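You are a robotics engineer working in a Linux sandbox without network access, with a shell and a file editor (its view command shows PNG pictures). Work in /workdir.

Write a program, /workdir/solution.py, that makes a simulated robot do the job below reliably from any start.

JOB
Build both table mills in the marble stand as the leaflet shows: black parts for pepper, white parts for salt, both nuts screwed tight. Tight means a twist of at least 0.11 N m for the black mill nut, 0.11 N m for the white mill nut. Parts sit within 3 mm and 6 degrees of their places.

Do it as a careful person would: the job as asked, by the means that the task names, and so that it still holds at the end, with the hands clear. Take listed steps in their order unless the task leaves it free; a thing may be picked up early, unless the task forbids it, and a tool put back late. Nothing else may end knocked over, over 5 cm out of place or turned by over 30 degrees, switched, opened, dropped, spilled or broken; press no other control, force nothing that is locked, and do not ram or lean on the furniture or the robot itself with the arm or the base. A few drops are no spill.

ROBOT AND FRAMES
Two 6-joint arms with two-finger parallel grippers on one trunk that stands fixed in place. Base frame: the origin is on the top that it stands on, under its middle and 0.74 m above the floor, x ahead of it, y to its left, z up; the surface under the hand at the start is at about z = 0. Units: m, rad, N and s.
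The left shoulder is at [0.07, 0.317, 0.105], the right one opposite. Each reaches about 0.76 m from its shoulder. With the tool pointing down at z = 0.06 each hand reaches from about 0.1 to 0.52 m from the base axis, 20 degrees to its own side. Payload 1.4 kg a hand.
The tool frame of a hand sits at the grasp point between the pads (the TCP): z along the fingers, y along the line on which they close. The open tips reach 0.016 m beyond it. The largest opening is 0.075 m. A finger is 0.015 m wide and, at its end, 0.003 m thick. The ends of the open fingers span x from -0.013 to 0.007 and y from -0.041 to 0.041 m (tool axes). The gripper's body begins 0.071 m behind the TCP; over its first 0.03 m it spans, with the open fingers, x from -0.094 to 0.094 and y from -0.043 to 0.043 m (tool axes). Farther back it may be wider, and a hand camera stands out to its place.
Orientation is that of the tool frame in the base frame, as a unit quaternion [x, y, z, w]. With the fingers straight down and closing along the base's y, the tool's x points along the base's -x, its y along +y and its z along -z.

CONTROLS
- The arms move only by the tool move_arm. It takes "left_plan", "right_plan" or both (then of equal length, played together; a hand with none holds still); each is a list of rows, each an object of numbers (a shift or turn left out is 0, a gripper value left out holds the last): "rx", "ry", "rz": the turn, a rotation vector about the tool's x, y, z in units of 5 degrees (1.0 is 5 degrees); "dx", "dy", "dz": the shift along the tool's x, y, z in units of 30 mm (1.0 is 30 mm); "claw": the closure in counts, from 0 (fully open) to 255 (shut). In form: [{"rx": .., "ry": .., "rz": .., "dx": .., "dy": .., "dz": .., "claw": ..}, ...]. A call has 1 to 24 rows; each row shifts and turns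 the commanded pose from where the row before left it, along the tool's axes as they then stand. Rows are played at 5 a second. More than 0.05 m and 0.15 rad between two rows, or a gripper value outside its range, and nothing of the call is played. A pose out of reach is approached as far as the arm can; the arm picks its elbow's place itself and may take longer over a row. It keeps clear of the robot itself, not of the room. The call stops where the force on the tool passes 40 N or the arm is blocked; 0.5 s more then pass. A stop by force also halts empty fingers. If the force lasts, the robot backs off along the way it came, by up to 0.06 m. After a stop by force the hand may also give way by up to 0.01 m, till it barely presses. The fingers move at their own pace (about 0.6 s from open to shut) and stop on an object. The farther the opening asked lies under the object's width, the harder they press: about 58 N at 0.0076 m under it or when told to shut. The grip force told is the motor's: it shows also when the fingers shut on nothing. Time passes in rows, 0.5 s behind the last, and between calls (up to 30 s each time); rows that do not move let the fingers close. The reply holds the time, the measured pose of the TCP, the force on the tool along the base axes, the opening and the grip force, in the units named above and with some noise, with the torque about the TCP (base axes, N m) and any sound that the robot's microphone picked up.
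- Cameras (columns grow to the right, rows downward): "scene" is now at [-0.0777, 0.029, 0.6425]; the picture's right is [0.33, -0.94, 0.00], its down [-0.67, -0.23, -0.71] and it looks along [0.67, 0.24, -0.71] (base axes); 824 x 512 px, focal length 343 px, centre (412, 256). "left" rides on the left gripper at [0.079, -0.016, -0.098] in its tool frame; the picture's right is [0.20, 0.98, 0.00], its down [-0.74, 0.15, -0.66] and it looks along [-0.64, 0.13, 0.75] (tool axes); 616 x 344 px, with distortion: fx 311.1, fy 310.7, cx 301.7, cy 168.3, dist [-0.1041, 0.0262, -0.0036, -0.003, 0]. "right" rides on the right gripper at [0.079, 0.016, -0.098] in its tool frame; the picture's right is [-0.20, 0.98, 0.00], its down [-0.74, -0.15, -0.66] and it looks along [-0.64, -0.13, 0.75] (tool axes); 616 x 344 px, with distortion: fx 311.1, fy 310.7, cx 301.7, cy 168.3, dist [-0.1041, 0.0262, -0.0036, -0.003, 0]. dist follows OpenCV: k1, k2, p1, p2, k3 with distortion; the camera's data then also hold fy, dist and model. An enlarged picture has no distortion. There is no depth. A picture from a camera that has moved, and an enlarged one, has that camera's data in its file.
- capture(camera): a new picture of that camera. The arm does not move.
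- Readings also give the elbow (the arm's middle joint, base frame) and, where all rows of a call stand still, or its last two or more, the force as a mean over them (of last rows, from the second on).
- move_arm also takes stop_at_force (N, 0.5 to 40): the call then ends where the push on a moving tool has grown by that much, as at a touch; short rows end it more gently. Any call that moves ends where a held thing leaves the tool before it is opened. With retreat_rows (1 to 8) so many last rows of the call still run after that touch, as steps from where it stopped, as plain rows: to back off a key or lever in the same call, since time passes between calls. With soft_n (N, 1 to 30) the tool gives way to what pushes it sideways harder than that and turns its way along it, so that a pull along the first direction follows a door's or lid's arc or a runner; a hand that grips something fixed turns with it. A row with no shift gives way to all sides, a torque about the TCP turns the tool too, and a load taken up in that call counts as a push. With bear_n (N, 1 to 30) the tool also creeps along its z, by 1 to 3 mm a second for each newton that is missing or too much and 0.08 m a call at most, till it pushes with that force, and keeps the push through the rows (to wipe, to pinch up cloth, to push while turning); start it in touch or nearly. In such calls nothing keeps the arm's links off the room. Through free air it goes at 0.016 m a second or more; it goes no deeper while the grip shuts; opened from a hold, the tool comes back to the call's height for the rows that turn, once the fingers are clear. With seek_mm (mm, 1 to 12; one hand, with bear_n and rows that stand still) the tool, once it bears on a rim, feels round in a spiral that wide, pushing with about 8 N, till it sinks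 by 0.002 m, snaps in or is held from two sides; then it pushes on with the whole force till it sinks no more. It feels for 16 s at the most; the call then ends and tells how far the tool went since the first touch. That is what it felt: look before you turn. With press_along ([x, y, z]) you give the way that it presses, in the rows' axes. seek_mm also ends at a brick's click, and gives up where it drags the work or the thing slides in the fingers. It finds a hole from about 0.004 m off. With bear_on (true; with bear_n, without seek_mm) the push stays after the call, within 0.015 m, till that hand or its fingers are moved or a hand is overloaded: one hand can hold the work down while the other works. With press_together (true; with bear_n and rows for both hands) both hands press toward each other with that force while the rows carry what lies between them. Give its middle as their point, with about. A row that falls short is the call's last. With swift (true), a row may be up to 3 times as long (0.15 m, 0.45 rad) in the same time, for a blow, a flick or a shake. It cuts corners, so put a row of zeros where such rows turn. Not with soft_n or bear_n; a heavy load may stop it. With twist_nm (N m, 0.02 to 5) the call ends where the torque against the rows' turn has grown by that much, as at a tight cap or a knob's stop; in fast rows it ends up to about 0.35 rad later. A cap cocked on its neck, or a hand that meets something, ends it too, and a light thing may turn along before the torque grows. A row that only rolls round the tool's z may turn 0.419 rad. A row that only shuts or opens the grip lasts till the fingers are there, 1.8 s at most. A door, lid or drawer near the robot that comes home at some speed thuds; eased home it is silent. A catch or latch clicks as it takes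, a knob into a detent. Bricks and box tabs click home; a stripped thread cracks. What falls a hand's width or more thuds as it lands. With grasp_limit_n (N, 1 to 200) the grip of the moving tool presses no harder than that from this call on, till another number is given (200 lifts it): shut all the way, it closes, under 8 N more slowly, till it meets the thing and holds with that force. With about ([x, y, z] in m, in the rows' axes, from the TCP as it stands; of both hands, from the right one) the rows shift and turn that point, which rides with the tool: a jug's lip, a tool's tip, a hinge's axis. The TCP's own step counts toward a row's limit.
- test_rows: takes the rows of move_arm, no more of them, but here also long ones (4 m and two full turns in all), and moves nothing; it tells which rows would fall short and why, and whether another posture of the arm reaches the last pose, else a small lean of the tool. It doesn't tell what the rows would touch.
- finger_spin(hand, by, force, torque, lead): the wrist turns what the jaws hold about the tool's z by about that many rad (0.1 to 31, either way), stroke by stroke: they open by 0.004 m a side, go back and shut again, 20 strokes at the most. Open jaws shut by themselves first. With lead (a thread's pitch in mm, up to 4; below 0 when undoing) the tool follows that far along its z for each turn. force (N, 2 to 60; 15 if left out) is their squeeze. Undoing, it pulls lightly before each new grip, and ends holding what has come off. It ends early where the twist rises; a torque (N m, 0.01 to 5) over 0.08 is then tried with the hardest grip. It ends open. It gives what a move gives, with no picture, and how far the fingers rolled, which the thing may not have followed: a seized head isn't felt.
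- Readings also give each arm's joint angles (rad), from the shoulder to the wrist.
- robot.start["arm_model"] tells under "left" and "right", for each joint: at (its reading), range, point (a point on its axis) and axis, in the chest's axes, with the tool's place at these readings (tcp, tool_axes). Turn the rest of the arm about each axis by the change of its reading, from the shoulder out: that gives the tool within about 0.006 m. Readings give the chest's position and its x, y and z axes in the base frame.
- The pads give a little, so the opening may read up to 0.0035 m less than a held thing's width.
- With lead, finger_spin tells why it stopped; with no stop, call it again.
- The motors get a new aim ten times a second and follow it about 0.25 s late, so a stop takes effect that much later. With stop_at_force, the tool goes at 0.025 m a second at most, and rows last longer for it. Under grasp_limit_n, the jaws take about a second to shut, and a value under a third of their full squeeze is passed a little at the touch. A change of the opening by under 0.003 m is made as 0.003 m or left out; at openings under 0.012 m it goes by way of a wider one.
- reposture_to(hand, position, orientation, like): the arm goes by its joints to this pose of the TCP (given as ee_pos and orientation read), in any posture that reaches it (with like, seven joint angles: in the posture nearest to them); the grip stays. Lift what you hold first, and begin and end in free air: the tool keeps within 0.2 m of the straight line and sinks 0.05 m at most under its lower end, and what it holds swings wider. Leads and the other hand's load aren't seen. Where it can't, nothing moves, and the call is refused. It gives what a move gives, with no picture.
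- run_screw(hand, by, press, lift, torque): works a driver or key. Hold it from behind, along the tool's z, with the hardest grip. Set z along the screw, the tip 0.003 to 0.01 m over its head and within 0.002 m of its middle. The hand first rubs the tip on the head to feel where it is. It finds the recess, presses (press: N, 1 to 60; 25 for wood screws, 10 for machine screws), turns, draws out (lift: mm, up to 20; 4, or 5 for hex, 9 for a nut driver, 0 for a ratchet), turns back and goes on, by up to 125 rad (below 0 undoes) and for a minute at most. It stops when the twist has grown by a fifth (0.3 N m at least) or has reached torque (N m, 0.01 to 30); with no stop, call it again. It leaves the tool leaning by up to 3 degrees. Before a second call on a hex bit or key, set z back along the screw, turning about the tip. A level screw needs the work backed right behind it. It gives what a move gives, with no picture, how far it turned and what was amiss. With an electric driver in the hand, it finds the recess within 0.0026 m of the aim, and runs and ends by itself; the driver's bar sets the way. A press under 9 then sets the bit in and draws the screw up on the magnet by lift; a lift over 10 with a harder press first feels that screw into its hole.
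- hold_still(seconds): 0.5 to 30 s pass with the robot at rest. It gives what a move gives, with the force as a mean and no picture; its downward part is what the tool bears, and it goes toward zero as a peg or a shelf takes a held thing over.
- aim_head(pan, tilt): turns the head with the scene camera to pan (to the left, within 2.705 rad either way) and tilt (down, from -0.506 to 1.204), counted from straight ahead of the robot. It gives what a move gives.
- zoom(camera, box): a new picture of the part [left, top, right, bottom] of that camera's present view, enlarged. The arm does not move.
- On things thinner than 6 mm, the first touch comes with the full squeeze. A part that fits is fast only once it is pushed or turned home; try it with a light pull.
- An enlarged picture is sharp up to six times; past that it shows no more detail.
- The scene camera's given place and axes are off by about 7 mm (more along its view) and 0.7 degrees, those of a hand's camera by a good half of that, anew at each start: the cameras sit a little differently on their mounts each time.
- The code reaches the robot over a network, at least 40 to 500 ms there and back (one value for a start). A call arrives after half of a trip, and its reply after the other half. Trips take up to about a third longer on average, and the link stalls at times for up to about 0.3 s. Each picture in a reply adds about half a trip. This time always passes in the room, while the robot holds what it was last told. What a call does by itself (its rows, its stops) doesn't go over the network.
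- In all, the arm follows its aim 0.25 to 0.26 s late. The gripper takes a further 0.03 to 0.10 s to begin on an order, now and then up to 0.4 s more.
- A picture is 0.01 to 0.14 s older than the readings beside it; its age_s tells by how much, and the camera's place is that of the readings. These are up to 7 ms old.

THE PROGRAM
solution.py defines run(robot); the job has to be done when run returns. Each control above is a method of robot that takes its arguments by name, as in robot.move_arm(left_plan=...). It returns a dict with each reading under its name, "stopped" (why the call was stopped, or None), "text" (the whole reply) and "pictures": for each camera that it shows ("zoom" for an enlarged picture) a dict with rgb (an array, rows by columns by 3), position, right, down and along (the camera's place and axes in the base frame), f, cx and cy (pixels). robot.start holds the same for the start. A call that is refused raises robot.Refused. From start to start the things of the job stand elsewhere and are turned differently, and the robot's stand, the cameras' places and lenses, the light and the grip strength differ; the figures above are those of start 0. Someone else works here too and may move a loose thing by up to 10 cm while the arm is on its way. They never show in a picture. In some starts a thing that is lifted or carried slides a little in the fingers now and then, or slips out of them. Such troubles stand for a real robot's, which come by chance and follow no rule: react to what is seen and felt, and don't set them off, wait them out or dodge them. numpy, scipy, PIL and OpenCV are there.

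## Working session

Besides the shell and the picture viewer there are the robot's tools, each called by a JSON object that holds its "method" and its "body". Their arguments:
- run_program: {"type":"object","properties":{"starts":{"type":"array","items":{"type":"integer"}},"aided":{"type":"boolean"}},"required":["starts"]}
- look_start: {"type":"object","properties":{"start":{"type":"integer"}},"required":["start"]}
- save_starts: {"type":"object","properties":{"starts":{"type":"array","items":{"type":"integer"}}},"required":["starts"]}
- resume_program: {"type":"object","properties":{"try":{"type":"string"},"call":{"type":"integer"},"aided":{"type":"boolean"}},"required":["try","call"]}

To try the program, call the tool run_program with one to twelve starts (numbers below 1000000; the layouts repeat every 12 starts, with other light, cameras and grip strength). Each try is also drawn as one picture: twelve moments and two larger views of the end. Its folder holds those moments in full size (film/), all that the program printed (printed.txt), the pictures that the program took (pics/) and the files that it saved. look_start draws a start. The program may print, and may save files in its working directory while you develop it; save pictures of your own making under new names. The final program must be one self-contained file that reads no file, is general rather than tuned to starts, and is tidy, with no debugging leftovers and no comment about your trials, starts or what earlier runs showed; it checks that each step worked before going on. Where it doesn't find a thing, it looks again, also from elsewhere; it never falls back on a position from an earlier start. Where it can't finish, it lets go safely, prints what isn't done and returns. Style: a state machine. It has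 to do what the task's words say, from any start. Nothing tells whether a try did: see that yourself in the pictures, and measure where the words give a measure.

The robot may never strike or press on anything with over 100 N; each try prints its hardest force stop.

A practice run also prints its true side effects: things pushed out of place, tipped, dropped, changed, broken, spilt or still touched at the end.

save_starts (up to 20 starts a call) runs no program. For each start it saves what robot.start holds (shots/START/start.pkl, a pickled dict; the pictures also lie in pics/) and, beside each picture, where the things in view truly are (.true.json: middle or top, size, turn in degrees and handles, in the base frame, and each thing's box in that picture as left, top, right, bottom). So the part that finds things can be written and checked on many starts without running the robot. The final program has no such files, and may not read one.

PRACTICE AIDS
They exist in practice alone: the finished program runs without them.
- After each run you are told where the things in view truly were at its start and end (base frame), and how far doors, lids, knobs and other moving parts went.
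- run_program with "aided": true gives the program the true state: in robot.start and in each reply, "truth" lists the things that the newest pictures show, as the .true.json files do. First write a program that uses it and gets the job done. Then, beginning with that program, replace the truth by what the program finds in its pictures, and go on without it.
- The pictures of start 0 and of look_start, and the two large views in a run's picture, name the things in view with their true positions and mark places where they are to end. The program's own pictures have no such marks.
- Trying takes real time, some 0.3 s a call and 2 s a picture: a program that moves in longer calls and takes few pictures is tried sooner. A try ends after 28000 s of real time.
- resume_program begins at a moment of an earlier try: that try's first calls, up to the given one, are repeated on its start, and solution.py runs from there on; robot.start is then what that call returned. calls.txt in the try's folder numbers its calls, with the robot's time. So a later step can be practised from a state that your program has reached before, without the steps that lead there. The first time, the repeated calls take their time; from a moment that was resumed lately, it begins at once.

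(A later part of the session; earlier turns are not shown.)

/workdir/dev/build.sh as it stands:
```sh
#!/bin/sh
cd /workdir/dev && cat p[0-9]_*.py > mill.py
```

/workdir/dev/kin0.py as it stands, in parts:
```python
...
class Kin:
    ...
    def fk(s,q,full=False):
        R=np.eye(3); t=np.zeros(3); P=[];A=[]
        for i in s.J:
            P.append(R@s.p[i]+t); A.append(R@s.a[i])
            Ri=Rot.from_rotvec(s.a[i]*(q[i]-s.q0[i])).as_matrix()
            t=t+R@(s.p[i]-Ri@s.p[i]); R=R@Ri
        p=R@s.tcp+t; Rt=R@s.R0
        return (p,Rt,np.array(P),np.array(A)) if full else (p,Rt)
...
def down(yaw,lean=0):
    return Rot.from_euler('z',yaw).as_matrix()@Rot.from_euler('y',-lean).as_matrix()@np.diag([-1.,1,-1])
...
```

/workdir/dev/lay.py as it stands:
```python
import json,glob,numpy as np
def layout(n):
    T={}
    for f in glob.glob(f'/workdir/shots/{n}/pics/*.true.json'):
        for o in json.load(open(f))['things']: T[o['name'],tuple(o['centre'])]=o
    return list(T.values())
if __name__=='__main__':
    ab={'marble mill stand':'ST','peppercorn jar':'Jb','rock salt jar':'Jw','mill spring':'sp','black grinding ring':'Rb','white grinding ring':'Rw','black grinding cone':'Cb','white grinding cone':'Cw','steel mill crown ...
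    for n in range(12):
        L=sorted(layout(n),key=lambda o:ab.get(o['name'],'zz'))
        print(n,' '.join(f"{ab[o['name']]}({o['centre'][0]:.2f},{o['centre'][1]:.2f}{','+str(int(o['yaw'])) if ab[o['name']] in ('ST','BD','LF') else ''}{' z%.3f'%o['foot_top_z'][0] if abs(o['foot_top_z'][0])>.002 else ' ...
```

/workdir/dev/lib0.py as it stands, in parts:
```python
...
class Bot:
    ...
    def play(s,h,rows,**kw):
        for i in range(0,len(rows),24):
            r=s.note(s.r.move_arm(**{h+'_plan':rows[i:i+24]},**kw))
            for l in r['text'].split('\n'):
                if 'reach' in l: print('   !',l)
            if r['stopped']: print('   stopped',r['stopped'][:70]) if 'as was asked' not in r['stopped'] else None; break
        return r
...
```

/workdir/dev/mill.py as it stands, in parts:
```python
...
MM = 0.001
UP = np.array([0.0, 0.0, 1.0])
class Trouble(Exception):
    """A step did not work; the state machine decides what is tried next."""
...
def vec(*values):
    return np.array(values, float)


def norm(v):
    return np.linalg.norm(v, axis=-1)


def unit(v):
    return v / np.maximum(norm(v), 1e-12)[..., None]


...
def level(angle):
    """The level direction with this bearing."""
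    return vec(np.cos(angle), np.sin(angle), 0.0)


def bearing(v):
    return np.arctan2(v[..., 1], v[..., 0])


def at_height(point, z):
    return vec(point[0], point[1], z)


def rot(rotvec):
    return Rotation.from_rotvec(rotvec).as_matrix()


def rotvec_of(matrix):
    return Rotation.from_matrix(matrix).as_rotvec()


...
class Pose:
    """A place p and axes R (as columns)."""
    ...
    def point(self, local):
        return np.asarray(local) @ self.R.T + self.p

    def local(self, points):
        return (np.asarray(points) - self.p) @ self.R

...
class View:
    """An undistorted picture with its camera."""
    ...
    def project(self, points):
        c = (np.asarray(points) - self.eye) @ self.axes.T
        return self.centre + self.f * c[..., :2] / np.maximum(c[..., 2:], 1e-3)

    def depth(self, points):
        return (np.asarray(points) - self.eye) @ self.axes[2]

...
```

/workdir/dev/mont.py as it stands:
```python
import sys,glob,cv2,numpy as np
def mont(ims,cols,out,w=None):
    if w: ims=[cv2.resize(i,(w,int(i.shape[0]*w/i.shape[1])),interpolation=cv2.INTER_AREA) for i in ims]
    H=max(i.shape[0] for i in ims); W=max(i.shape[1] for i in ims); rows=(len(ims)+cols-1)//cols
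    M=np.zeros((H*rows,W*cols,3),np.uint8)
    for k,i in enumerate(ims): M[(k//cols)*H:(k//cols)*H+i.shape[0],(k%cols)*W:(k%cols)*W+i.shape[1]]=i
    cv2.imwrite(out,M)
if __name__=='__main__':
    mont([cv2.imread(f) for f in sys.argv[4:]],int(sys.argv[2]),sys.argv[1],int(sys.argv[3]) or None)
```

View /tmp/a.png

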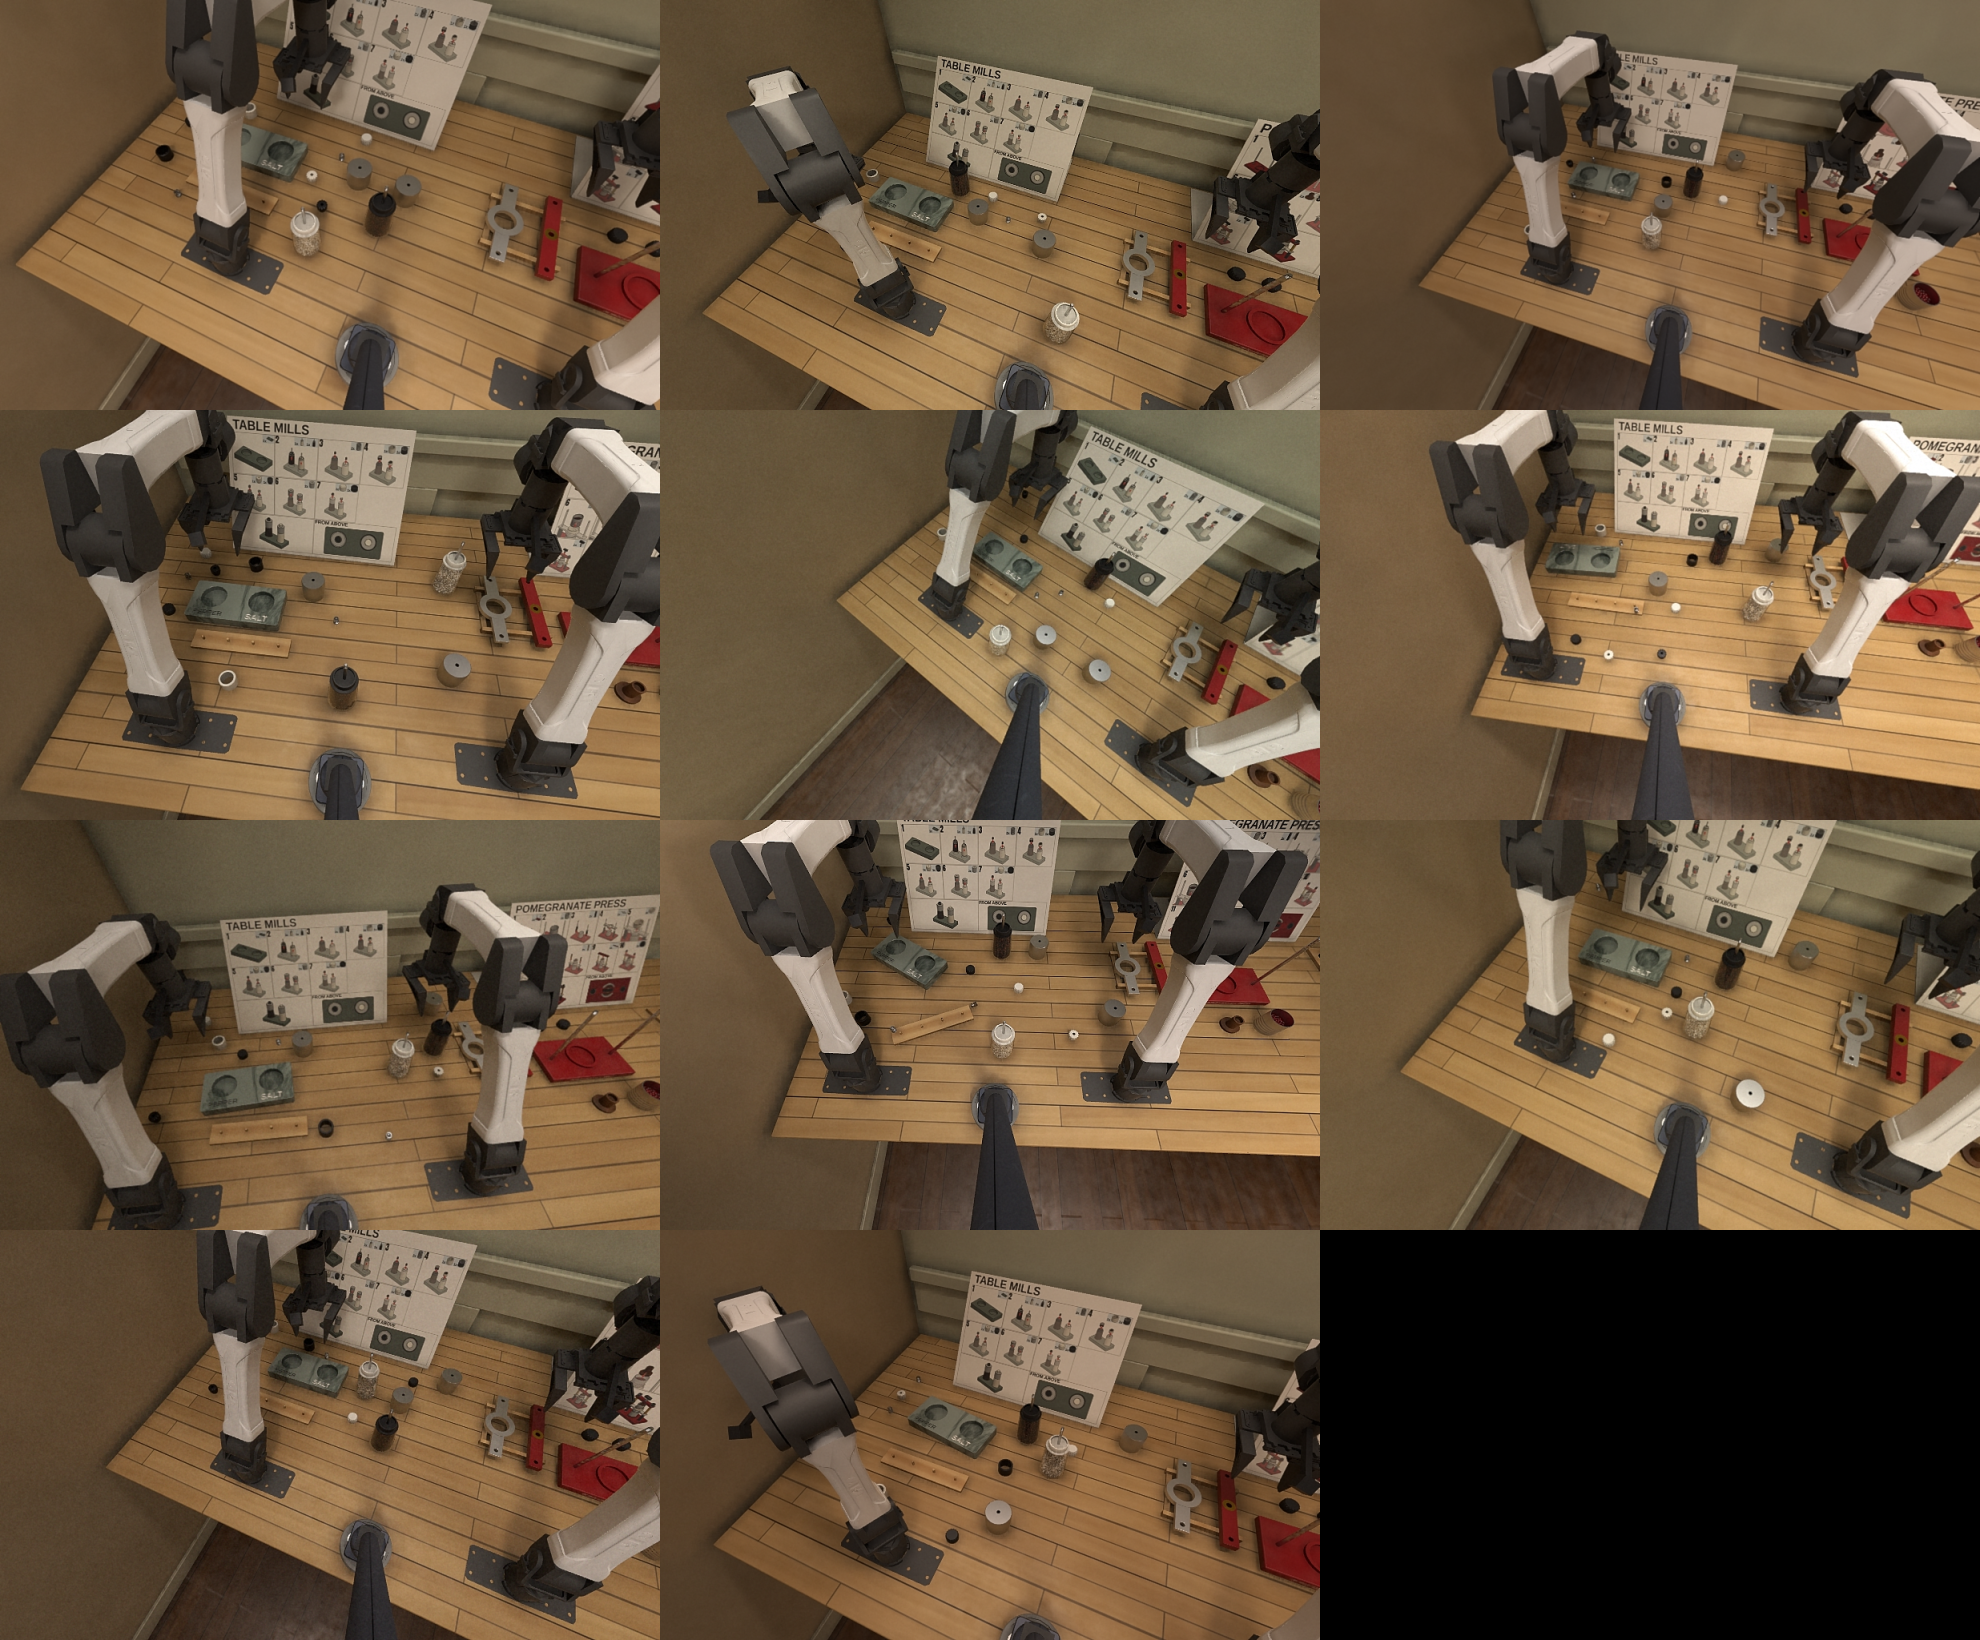

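```bash
cd /workdir/dev; python - <<'E'
import pickle,numpy as np
from kin0 import *
np.set_printoptions(precision=4,suppress=True,linewidth=150)
st=pickle.load(open('../shots/1/start.pkl','rb'))
print(st.keys())
for h in('left','right'):
    k=Kin(st['arm_model'][h],np.array([0,0,.105]))
    q=np.array([0,0,0,np.pi/2,np.pi/2,np.pi/2,0])
    p,R,P,A=k.fk(q,True); print(h,p,R); print(np.c_[P,A]); print(k.lim.T)
    q[4]=0;p,R,P,A=k.fk(q,True); print(h,p,R)
for n in range(12):
    st=pickle.load(open(f'../shots/{n}/start.pkl','rb')); P=st['pictures']
    print(n,np.array(P['scene']['position']),round(P['scene']['f']),st['head pan, tilt'],round(P['left']['f']),round(P['right']['f']),np.array(st['left_ee_pos']),np.array(st['right_ee_pos']),P['scene']['rgb'].shape,P['left']['rgb'].shape)
print({k:v for k,v in P['left'].items() if k!='rgb'})
E
```

```text
dict_keys(['stopped', 'text', 'time', 'left_ee_pos', 'left_orientation', 'left_wrist_force', 'left_wrist_torque', 'left_gripper_width', 'left_gripper_force', 'left_joint angles', 'left_elbow', 'right_ee_pos', 'right_orientation', 'right_wrist_force', 'right_wrist_torque', 'right_gripper_width', 'right_gripper_force', 'right_joint angles', 'right_elbow', 'chest position', 'chest axes', 'head pan, tilt', 'pictures', 'arm_model'])
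left [0.281  0.3001 0.1887] [[-1.      0.     -0.0001]
 [ 0.      1.      0.0001]
 [ 0.0001  0.0001 -1.    ]]
[[ 0.06    0.3     0.0641  0.      0.     -1.    ]
 [ 0.08    0.3     0.105   0.      1.      0.    ]
 [ 0.08    0.3     0.3691  0.      1.     -0.    ]
 [ 0.325   0.3     0.429   0.      1.      0.    ]
 [ 0.3645  0.3     0.355   1.     -0.     -0.0002]
 [ 0.325   0.3     0.3197  0.0001 -0.      1.    ]]
[[-2.5831 -1.5359  0.      0.0349 -1.5359  0.0349 -2.0595]
 [ 3.0194  2.0595  0.      3.0543  1.5359  3.1067  2.0595]]
left [0.5653 0.3001 0.385 ] [[-0.0001 -0.0001  1.    ]
 [ 0.      1.      0.0001]
 [-1.      0.     -0.0001]]
right [ 0.281  -0.3     0.1887] [[-1.     -0.0001 -0.    ]
 [-0.0001  1.      0.0001]
 [ 0.      0.0001 -1.    ]]
[[ 0.06   -0.3     0.0641  0.      0.      1.    ]
 [ 0.08   -0.3     0.105   0.      1.      0.    ]
 [ 0.0799 -0.2999  0.3691  0.      1.     -0.    ]
 [ 0.325  -0.2999  0.429   0.      1.     -0.    ]
 [ 0.3645 -0.3     0.355  -1.      0.      0.    ]
 [ 0.325  -0.3     0.3197 -0.      0.0001 -1.    ]]
[[-2.5831 -1.5359  0.      0.0349 -1.5359  0.0349 -2.0595]
 [ 3.0194  2.0595  0.      3.0543  1.5359  3.1067  2.0595]]
right [ 0.5652 -0.3     0.3851] [[-0.     -0.0001  1.    ]
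 [-0.0001  1.      0.0001]
 [-1.     -0.0001 -0.    ]]
0 [-0.0777  0.029   0.6425] 343 [0.339, 0.782] 311 311 [0.1591 0.5396 0.134 ] [ 0.398  -0.2972  0.132 ] (512, 824, 3) (344, 616, 3)
1 [-0.0948  0.0289  0.622 ] 424 [0.419, 1.04] 311 311 [0.3961 0.2975 0.1324] [ 0.3991 -0.2977  0.1309] (512, 824, 3) (344, 616, 3)
2 [-0.0856  0.0307  0.6325] 363 [0.391, 0.902] 311 311 [0.1591 0.5379 0.1317] [ 0.3977 -0.2978  0.1313] (512, 824, 3) (344, 616, 3)
3 [-0.0867  0.0204  0.6272] 310 [0.272, 0.97] 311 311 [0.3984 0.2972 0.1353] [ 0.3994 -0.2976  0.1307] (512, 824, 3) (344, 616, 3)
4 [-0.0847  0.0092  0.6269] 413 [0.12, 0.974] 311 311 [0.3976 0.2979 0.1326] [ 0.399  -0.2973  0.1311] (512, 824, 3) (344, 616, 3)
5 [-0.1092  0.039   0.6148] 306 [0.656, 1.14] 311 311 [0.3991 0.2972 0.1229] [ 0.3985 -0.2967  0.131 ] (512, 824, 3) (344, 616, 3)
6 [-0.0909  0.0087  0.6204] 323 [0.126, 1.063] 311 311 [0.3991 0.2975 0.1315] [ 0.3996 -0.2974  0.1312] (512, 824, 3) (344, 616, 3)
7 [-0.0775 -0.0072  0.6357] 371 [-0.087, 0.862] 311 311 [0.3965 0.2978 0.1189] [ 0.3996 -0.297   0.1309] (512, 824, 3) (344, 616, 3)
8 [-0.093   0.0018  0.618 ] 330 [0.026, 1.098] 311 311 [0.3985 0.2972 0.1325] [ 0.3988 -0.2975  0.131 ] (512, 824, 3) (344, 616, 3)
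9 [-0.0986  0.0268  0.6181] 375 [0.41, 1.098] 311 311 [0.399  0.2975 0.1235] [ 0.399  -0.2974  0.1313] (512, 824, 3) (344, 616, 3)
10 [-0.0963  0.0277  0.6203] 344 [0.41, 1.065] 311 311 [0.3986 0.2973 0.1321] [ 0.3968 -0.2972  0.1309] (512, 824, 3) (344, 616, 3)
11 [-0.0846  0.031   0.6339] 406 [0.389, 0.885] 311 311 [0.1588 0.5394 0.1353] [ 0.3983 -0.2972  0.1312] (512, 824, 3) (344, 616, 3)
{'position': array([0.0805, 0.522 , 0.2335]), 'right': array([-0.2066,  0.9784,  0.0073]), 'down': array([0.7413, 0.1517, 0.6538]), 'along': array([ 0.6386,  0.1406, -0.7566]), 'f': 311.1, 'cx': 301.7, 'cy': 168.3, 'fy': 310.7, 'dist': array([-0.1041,  0.0262, -0.0036, -0.003 ,  0.    ]), 'model': 'radial', 'age_s': 0.042}
```

```bash
cd /workdir/dev; python mont.py /tmp/a.png 3 616 ../shots/{0,1,4}/pics/000_left.png ../shots/{0,5,7}/pics/000_right.png; cat ../runs/012_start0/printed.txt | tail -20; cat ../runs/012_start0/solution.py
```

```text
   stopped stopped in row 3 (left hand): the torque grew by the amount asked; the
    {'stopped in row 3 (left hand)': 'the torque grew by the amount asked; the commanded pose is now the measured one'} stopped in row 3 (left hand): the torque grew by the amount asked; the commanded pose is now the measured one
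turned 0.15 0.1756 [-1.4 -0.6  0.6] [0.07, 0.02, 0.01] [('jar', 0.086, -94.0, 0), ('nut', 0.161, -59.0, 0)] rel 35.0
open 0.178 [-0.07, -0.11, -0.47] [0.0, 0.05, -0.03] [('jar', 0.086, -94.0, 0), ('nut', 0.161, -59.0, 0)] rel 35.0
press 0.006 0.1752 [-0.84, -0.86, 12.36] [0.25, 0.09, 0.01] [('jar', 0.086, -94.0, 0), ('nut', 0.161, -59.0, 0)] rel 35.0
   stopped stopped in row 3 (left hand): the torque grew by the amount asked; the
    {'stopped in row 3 (left hand)': 'the torque grew by the amount asked; the commanded pose is now the measured one'} stopped in row 3 (left hand): the torque grew by the amount asked; the commanded pose is now the measured one
turned 0.25 0.1756 [-0.6 -0.1  1.5] [-0.02, 0.01, 0.01] [('jar', 0.086, -95.0, 0), ('nut', 0.161, -61.0, 0)] rel 34.0
open 0.1783 [0.0, -0.21, -0.73] [0.01, 0.0, 0.01] [('jar', 0.086, -95.0, 0), ('nut', 0.16, -61.0, 0)] rel 34.0
press 0.009 0.1734 [-1.84, -0.88, 16.95] [0.27, 0.1, 0.06] [('jar', 0.086, -95.0, 0), ('nut', 0.161, -61.0, 0)] rel 34.0
   stopped stopped in row 6 (left hand): the torque grew by the amount asked; the
    {'stopped in row 6 (left hand)': 'the torque grew by the amount asked; the commanded pose is now the measured one'} stopped in row 6 (left hand): the torque grew by the amount asked; the commanded pose is now the measured one
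turned 0.35 0.1744 [-1.1 -0.6  1.5] [0.09, -0.03, -0.02] [('jar', 0.086, -97.0, 0), ('nut', 0.161, -70.0, 0)] rel 27.0
open 0.1826 [-0.67, 0.13, -1.05] [0.0, -0.01, 0.02] [('jar', 0.086, -97.0, 0), ('nut', 0.16, -70.0, 0)] rel 27.0
press 0.012 0.1719 [-3.04, -0.85, 21.33] [0.28, 0.0, 0.05] [('jar', 0.086, -98.0, 0), ('nut', 0.161, -70.0, 0)] rel 28.0
turned 0.5 0.1723 [-3.7 -0.5 15.5] [-0.11, -0.06, 0.41] [('jar', 0.088, -106.0, 4), ('nut', 0.162, -85.0, 4)] rel 21.0
open 0.175 [-0.13, 0.0, -1.4] [-0.02, -0.04, 0.0] [('jar', 0.086, -109.0, 0), ('nut', 0.16, -88.0, 0)] rel 21.0
press 0.013 0.1716 [-2.82, -1.06, 22.15] [0.34, 0.13, 0.06] [('jar', 0.086, -109.0, 0), ('nut', 0.161, -88.0, 0)] rel 21.0
turned 0.8 0.172 [-1.  -0.1 14.1] [0.05, -0.14, 0.36] [('jar', 0.088, -122.0, 6), ('nut', 0.162, -103.0, 6)] rel 19.0
open 0.1752 [-1.07, 0.03, -1.97] [0.02, -0.01, -0.02] [('jar', 0.086, -122.0, 0), ('nut', 0.16, -103.0, 0)] rel 19.0
import sys; sys.path.insert(0,'/workdir/dev')
from lib0 import *
h='left'
def st(b,tag):
    m=b.last.get('left_mean force')
    b.pic('right',[230,20,380,110],tag)
    L={o['name']:o for o in b.tr if abs(o['centre'][0]-.381)<.02 and abs(o['centre'][1]-.235)<.02}
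    print(tag,b.pose(h)[0][2],m or fz(b),b.last['left_wrist_torque'],[(n[-3:],o['centre'][2],o['yaw'],o['tilt']) for n,o in L.items() if 'grind' not in n and 'crown' not in n], 'rel',(L['white mill nut']['yaw']-L['rock salt jar']['yaw'])%360)
    return L
def turn(b,c,a,dz=0,step=.1,**kw):
    p0,R0=b.pose(h); n=int(abs(a)/step)+1
    P=[(c+ex([0,0,a*t])@(p0-c)+[0,0,dz*t],ex([0,0,a*t])@R0) for t in np.linspace(0,1,n+1)]
    r=b.play(h,b.rows(P),**kw)
    extra=[k for k in r if k not in b.keys and 'allow' not in k]
    if extra or r['stopped']: print('   ',{k:r[k] for k in extra},r['stopped'])
def run(robot):
    b=Bot(robot); b.note(robot.hold_still(seconds=.5)); R=down(0,.35); b.keys=set(b.last)
    L=st(b,'s'); c=np.array(L['rock salt jar']['centre'])
    for dz,tw in ((.002,.15),(.004,.15),(.006,.15),(.006,.25),(.009,.35),(.012,.5),(.013,.8)):
        b.line(h,b.pose(h)[0]-[0,0,dz],step=.001); b.note(robot.hold_still(seconds=.5)); st(b,f'press {dz}')
        turn(b,c,-.8,step=.04,twist_nm=tw); L=st(b,f'turned {tw}')
        b.line(h,b.pose(h)[0]+[0,0,dz])
        b.claw(h,.036); L=st(b,'open')
        yaw=np.arctan2(*b.pose(h)[1][:2,2][::-1]); R=down(.5,.35)
        turn(b,c,0.5-yaw)
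        n=L['white mill nut']['centre']; b.line(h,tcp_for([c[0]-.001,c[1]+.001,n[2]+.001],R),R)
        b.claw(h,0,grasp_limit_n=45)
    b.claw(h,.04); b.line(h,b.pose(h)[0]+[0,0,.02])
```

View /tmp/a.png

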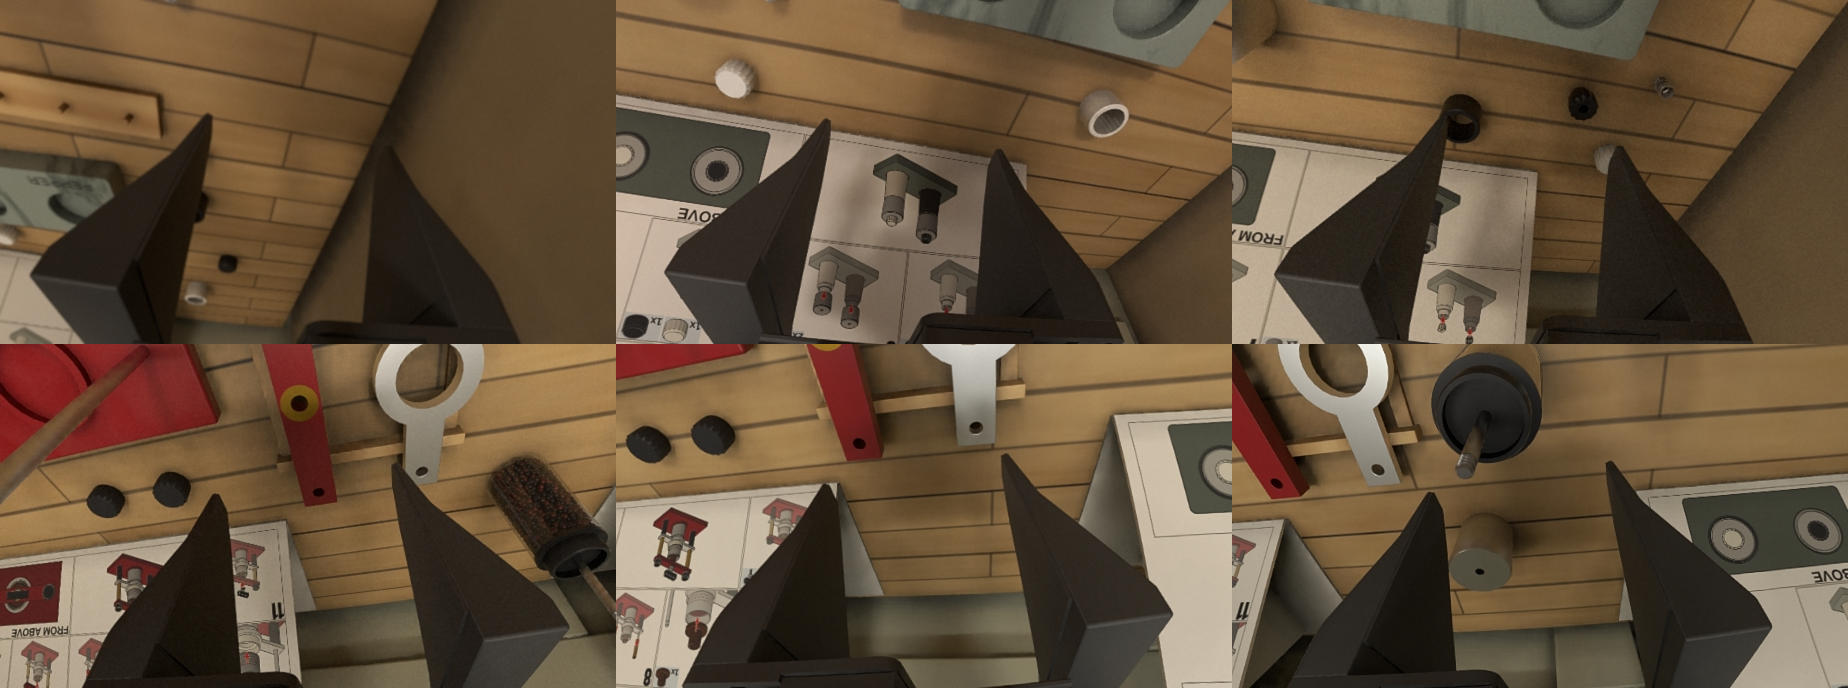

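```bash
cd /workdir/dev; cat > p3_arm.py <<'E'

# ---------------------------------------------------------------------------------- the robot

TIPS = vec(-0.002, 0.0, 0.016)      # the point between the fingertips, in the tool's frame
WIDEST = 0.075


def pointing(yaw, lean):
    """Tool axes that point down and lean by `lean` toward the bearing `yaw`; takes arrays too."""
    yaw, lean = np.broadcast_arrays(yaw, lean)
    turns = Rotation.from_euler("yz", np.c_[-lean.ravel(), yaw.ravel()]).as_matrix()
    return (turns * vec(-1, 1, -1)).reshape(yaw.shape + (3, 3))


def tips_at(point, R):
    return Pose(point - R @ TIPS, R)


class Chain:
    """An arm's kinematics, for arrays of postures: azimuth, shoulder, elbow, pitch, yaw and roll."""

    UPPER, FORE, FORE_BEND, WRIST = 0.264, 0.2522, 0.2402, 0.074
    TOOL = vec(0.044, 0.0, 0.1663)
    LOW = vec(-2.5, -1.536, 0.25, -1.536, -1.536, -2.06)
    HIGH = vec(2.5, 2.06, 3.054, 1.536, 1.536, 2.06)

    def __init__(self, side):
        self.side, self.base = side, vec(0.06, 0.3 * side, 0.0)

    def links(self, q):
        """The tool's place and axes, the joints' places and the direction of the yaw joint."""
        q = np.moveaxis(np.asarray(q), -1, 0)[..., None]
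        ahead = np.cos(q[0]) * vec(1, 0, 0) + np.sin(q[0]) * vec(0, 1, 0)

        def tilted(angle):
            return ahead * np.sin(angle) + UP * np.cos(angle)

        shoulder = self.base + 0.02 * ahead + 0.105 * UP
        elbow = shoulder + self.UPPER * tilted(q[1])
        knuckle = elbow + self.FORE * tilted(q[1] + q[2] - self.FORE_BEND)
        link, pin = tilted(q[1] + q[2] + q[3]), tilted(q[1] + q[2] + q[3] - np.pi / 2)
        wrist = knuckle + self.WRIST * link
        z = link * np.cos(q[4]) + np.cross(UP, ahead) * np.sin(q[4])
        x = -pin * np.cos(q[5]) - np.cross(z, pin) * np.sin(q[5])
        R = np.stack([x, np.cross(z, x), z], axis=-1)
        return wrist + R @ self.TOOL, R, (shoulder, elbow, knuckle, wrist), pin

    def solve(self, p, R):
        """The postures for these tool poses, and how far (rad) each lies inside the arm's limits."""
        wrist = p - R @ self.TOOL - self.base
        azimuth, out = bearing(wrist), norm(wrist[..., :2])
        ahead = unit(wrist * vec(1, 1, 0))
        x, z = R[..., 0], R[..., 2]
        tilt = np.arctan2(np.sum(z * ahead, axis=-1), z[..., 2]) % (2 * np.pi)
        yaw = np.arcsin(np.clip(np.sum(z * np.cross(UP, ahead), axis=-1), -1, 1))
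        pin = UP * np.sin(tilt)[..., None] - ahead * np.cos(tilt)[..., None]
        roll = np.arctan2(-np.sum(x * np.cross(z, pin), axis=-1), -np.sum(x * pin, axis=-1))
        u, v = out - 0.02 - self.WRIST * np.sin(tilt), wrist[..., 2] - 0.105 - self.WRIST * np.cos(tilt)
        bend = np.arccos(np.clip((u * u + v * v - self.UPPER ** 2 - self.FORE ** 2) / (2 * self.UPPER * self.FORE), -1, 1))
        shoulder = np.arctan2(u, v) - np.arctan2(self.FORE * np.sin(bend), self.UPPER + self.FORE * np.cos(bend))
        elbow = bend + self.FORE_BEND
        q = np.stack([azimuth, shoulder, elbow, tilt - shoulder - elbow, yaw, roll], axis=-1)
        return q, np.minimum(np.minimum(q - self.LOW, self.HIGH - q).min(axis=-1), 4 * (out - 0.05))

    def hand_balls(self, opening):
        """Balls (x, y, z, radius) in the tool's frame that fill the hand; the first 16 are the fingers' ends."""
        finger = [(0, 2, 12, 5), (2, 4, 1, 7), (-12, 3, 0, 8), (0, 7, -15, 10), (-18, 6, -15, 10), (-33, 4, -17, 8),
                  (-4, 13, -35, 15), (-28, 11, -35, 14), (-52, 8, -38, 12), (-4, 15, -55, 17), (-30, 14, -55, 17),
                  (-56, 10, -55, 16), (-81, 6, -57, 14)]
        balls = [(x, side * (opening / MM / 2 + y), z, r) for x, y, z, r in finger for side in (-1, 1)]
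        balls += [(x, y, -72, 18) for x in (-80, -55, -30, -4) for y in (-30, 0, 30)]
        balls += [(-44, 0, z, 31) for z in (-100, -130, -160)]
        balls += [(28, 0, -90, 15), (55, -8 * self.side, -95, 15), (86, -18 * self.side, -106, 22)]
        return np.array(balls) * MM

    def balls(self, q, carried):
        """Centres and radii of balls that fill the arm: those `carried` in the tool's frame, then the links'."""
        p, R, (shoulder, elbow, knuckle, wrist), pin = self.links(q)
        links = [(wrist + 0.04 * pin, 0.037), (wrist + 0.072 * pin, 0.037), (knuckle, 0.048), (elbow, 0.055)]
        links += [(elbow + (knuckle - elbow) * t, 0.048) for t in (0.25, 0.5, 0.75)]
        links += [(shoulder + (elbow - shoulder) * t, 0.042) for t in (0.25, 0.5, 0.75)]
        centres = np.concatenate([p[..., None, :] + carried[:, :3] @ np.swapaxes(R, -1, -2),
                                  np.stack([centre for centre, _ in links], axis=-2)], axis=-2)
        return centres, np.r_[carried[:, 3], [radius for _, radius in links]]


class Link:
    """The calls to the robot, and its latest readings."""

    def __init__(self, robot):
        self.robot, self.readings = robot, dict(robot.start)

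    def call(self, control, **arguments):
        try:
            reply = getattr(self.robot, control)(**arguments)
        except self.robot.Refused as refusal:
            raise Trouble(f"{control} was refused: {refusal}") from None
        self.readings.update(reply)
        return reply


class Camera:
    """Takes enlarged pictures of chosen spots."""

    def __init__(self, link, name):
        self.link, self.name = link, name
        self.whole = View(link.readings["pictures"][name])

    def enlarge(self, pixel, times):
        half = self.whole.size / (2 * np.clip(times, 1.0, 6.0))
        middle = np.clip(pixel, half, self.whole.size - half)
        box = [float(v) for v in (*(middle - half), *(middle + half))]
        return View(self.link.call("zoom", camera=self.name, box=box)["pictures"]["zoom"])

    def nominal(self, points):
        return points

    def look(self, points, border):
        """A picture that holds these points and `border` (m) around them."""
        points = self.nominal(np.atleast_2d(points))
        pixels = self.whole.project(points)
        pad = border * self.whole.f / max(self.whole.depth(points).min(), 0.03)
        low, high = pixels.min(axis=0) - pad, pixels.max(axis=0) + pad
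        return self.enlarge((low + high) / 2, (self.whole.size / (high - low)).min())


class HeadCamera(Camera):
    def aim(self, pan, tilt):
        self.link.call("aim_head", pan=float(pan), tilt=float(tilt))
        self.whole = View(self.link.call("capture", camera=self.name)["pictures"][self.name])


class HandCamera(Camera):
    """Its pictures are placed by the arm's readings and by `shift`, its measured offset on the mount."""

    def __init__(self, arm):
        super().__init__(arm.link, arm.name)
        self.arm, self.first_pose, self.shift = arm, arm.pose, np.zeros(3)
        self.place = arm.pose.local(self.whole.eye)
        self.sight = unit(self.whole.axes[2] - 0.2 * self.whole.axes[1]) @ arm.pose.R

    def nominal(self, points):
        return self.first_pose.point(self.arm.pose.local(points) - self.shift)

    def enlarge(self, pixel, times):
        view = super().enlarge(pixel, times)
        view.eye = view.eye + self.arm.pose.R @ self.shift
        return view


class Arm:
    """Moves one arm through poses that are given as the readings give them."""

    STEP, TURN = 0.035, 0.13

    def __init__(self, link, name, side):
        self.link, self.name, self.chain = link, name, Chain(side)
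        self.camera = HandCamera(self)
        self.load = None        # the Thing in the fingers
        self.grip = None        # its pose in the tool's frame

    def reading(self, what):
        return np.array(self.link.readings[f"{self.name}_{what}"], float)

    @property
    def pose(self):
        return Pose(self.reading("ee_pos"), Rotation.from_quat(self.reading("orientation")).as_matrix())

    @property
    def opening(self):
        return float(self.reading("gripper_width"))

    @property
    def posture(self):
        return self.chain.solve(self.pose.p, self.pose.R)[0]

    @staticmethod
    def rows(poses):
        rows = []
        for a, b in zip(poses, poses[1:]):
            step = np.r_[a.local(b.p) / 0.03, rotvec_of(a.R.T @ b.R) / np.radians(5)]
            rows.append(dict(zip(("dx", "dy", "dz", "rx", "ry", "rz"), map(float, step))))
        return rows

    @staticmethod
    def claw_row(opening):
        return {"claw": float(np.clip(255 * (1 - opening / WIDEST), 0, 255))}

    def play(self, rows, **options):
        """Plays rows. Tells whether a stop that was asked for ended them; any other stop is a Trouble."""
        for first in range(0, len(rows), 24):
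            stopped = self.link.call("move_arm", **{f"{self.name}_plan": rows[first:first + 24]}, **options)["stopped"]
            if stopped and "asked" not in stopped:
                raise Trouble(f"the {self.name} arm {stopped.split(';')[0]}")
            if stopped:
                return True
        return False

    def line(self, start, goal, step, turn):
        swing = rotvec_of(goal.R @ start.R.T)
        count = int(max(norm(goal.p - start.p) / step, norm(swing) / turn)) + 1
        return [Pose(start.p + (goal.p - start.p) * t, rot(swing * t) @ start.R) for t in np.linspace(0, 1, count + 1)]

    def slide(self, goal, step=0.015, **options):
        """Moves in a straight line; tells whether a touch stopped it."""
        return self.play(self.rows(self.line(self.pose, goal, step, 0.1)), **options)

    def settle(self, goal, tolerance=1.0 * MM):
        """Moves in a straight line, and again for what the soft joints left over."""
        for _ in range(3):
            self.slide(goal)
            if norm(self.pose.p - goal.p) < tolerance:
                break
        if norm(self.pose.p - goal.p) > 0.008:
            raise Trouble(f"the {self.name} arm fell short of its goal")

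    def sweep(self, postures):
        """Moves evenly from posture to posture, slowly at the ends."""
        poses = [Pose(*self.chain.links(postures[0])[:2])]
        for a, b in zip(postures, postures[1:]):
            p, R = self.chain.links(np.linspace(a, b, 200))[:2]
            turns = Rotation.from_matrix(R[1:] @ np.swapaxes(R[:-1], 1, 2)).magnitude()
            effort = np.r_[0, np.cumsum(np.maximum(norm(np.diff(p, axis=0)) / self.STEP, turns / self.TURN))]
            marks = np.linspace(0, effort[-1], int(effort[-1]) + 2)
            marks = np.sort(np.r_[marks[1:], 0.3 * marks[1], marks[-1] - 0.3 * marks[1]])
            for t in np.interp(marks, effort, np.linspace(0, 1, 200)):
                poses.append(Pose(*self.chain.links(a + (b - a) * t)[:2]))
        self.play(self.rows(poses))

    def open(self, opening):
        self.play([self.claw_row(opening)])

    def close(self, force):
        self.play([self.claw_row(0.0)], grasp_limit_n=force)
E
sh build.sh; python - <<'E'
from mill import *
import kin0,pickle
st=pickle.load(open('../shots/1/start.pkl','rb'))
rng=np.random.default_rng(0)
for h,s in(('left',1),('right',-1)):
    k=kin0.Kin(st['arm_model'][h],np.array([0,0,.105])); c=Chain(s)
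    E=[]
    for i in range(300):
        q=rng.uniform(k.lim[:,0],k.lim[:,1]); q[0]*=.5
        p,R=k.fk(q); qq,sl=c.solve(p,R)
        if sl>0:
            p2,R2=c.links(qq)[:2]; E.append((norm(p2-p),abs(R2-R).max(),abs(qq[1:4]-q[[1,3,4]]).max()))
    print(len(E),np.max(E,0),np.median(E,0))
print(abs(pointing(.3,.5)-kin0.down(.3,.5)).max(), pointing(np.zeros((2,3)),.1).shape)
c=Chain(1); print(c.solve(vec(.29,.3,.53),pointing(0,1.57)), c.links(c.solve(vec(.29,.3,.53),pointing(0,1.57))[0])[2])
E
```

```text
200 [2.85977570e-15 1.61121116e-14 1.92350008e+00] [1.27192026e-16 5.55111512e-16 5.19979599e-04]
219 [2.55566160e-15 1.54563862e-14 2.36556125e+00] [1.24900090e-16 4.99600361e-16 4.57927056e-04]
1.1102230246251565e-16 (2, 3, 3, 3)
(array([ 0.        , -0.47969523,  1.09148645,  0.95980143,  0.        ,
       -0.        ]), np.float64(0.054940364414832465)) (array([0.08 , 0.3  , 0.105]), array([-0.04183833,  0.3       ,  0.3392038 ]), array([0.04973511, 0.3       , 0.57419134]), array([0.12373509, 0.3       , 0.57413242]))
```

```bash
cd /workdir
cat > dev/rec.py <<'E'
"""dev recorder: dumps each picture with truth, logs calls."""
import pickle, numpy as np, mill, time
np.set_printoptions(precision=4,suppress=True,linewidth=170)
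N=[0]; TAG=['']; TRUTH={}; LAST=[None]; SAVE=[True]
_call=mill.Link.call
def call(self,control,**a):
    r=_call(self,control,**a)
    if control in('zoom','capture'):
        P=r['pictures']['zoom' if control=='zoom' else a['camera']]
        LAST[0]=r.get('truth')
        if SAVE[0]:
            pickle.dump(dict(cam=a['camera'],box=a.get('box'),tag=TAG[0],pic=P,truth=r.get('truth'),
              state={k:v for k,v in self.readings.items() if k not in('pictures','truth','text','arm_model')}),open(f'rec{N[0]:03d}.pkl','wb'))
        N[0]+=1
    elif 'reach' in r.get('text','') or 'meet' in r.get('text',''):
        print('   !',[l for l in r['text'].split('\n') if 'reach' in l or 'meet' in l])
    return r
mill.Link.call=call
E
cat > solution.py <<'E'
import sys; sys.path.insert(0,'/workdir/dev')
from mill import *
import rec
def run(robot):
    link=Link(robot); arms=[Arm(link,'left',1),Arm(link,'right',-1)]; head=HeadCamera(link,'scene')
    for a in arms:
        rec.TAG[0]='fingers start'; a.camera.look(a.pose.point(vec(0,0,-.005)),.045)
        t=a.pose.point(TIPS); yaw=a.posture[0]
        a.slide(tips_at(t+UP*.03,pointing(yaw,.15)))
        a.slide(tips_at(at_height(t,.22)-.02*level(yaw),pointing(yaw,.55)))
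        rec.TAG[0]='fingers up'; a.camera.look(a.pose.point(vec(0,0,-.005)),.045)
        a.open(.03); a.camera.look(a.pose.point(vec(0,0,-.005)),.03); a.open(.075)
        a.sweep([a.posture,vec(0,-.5,1.1,.97,0,0)])
        print(a.name,a.posture,link.readings[a.name+'_joint angles'])
        rec.TAG[0]='fingers park'; a.camera.look(a.pose.point(vec(0,0,-.005)),.045)
    rec.TAG[0]='whole'; head.aim(.15,1.0)
    W,H=head.whole.size
    for k in (3,6):
        rec.TAG[0]=f'tile{k}'
        for j in range(k):
            for i in range(k):
                head.enlarge(vec((i+.5)*W/k,(j+.5)*H/k),k)
    rec.TAG[0]='around'
    for pan,tilt in((1.3,.2),(2.6,.2),(-2.6,.2),(0,-.2)): head.aim(pan,tilt)
E
```

```text
(no output)
```

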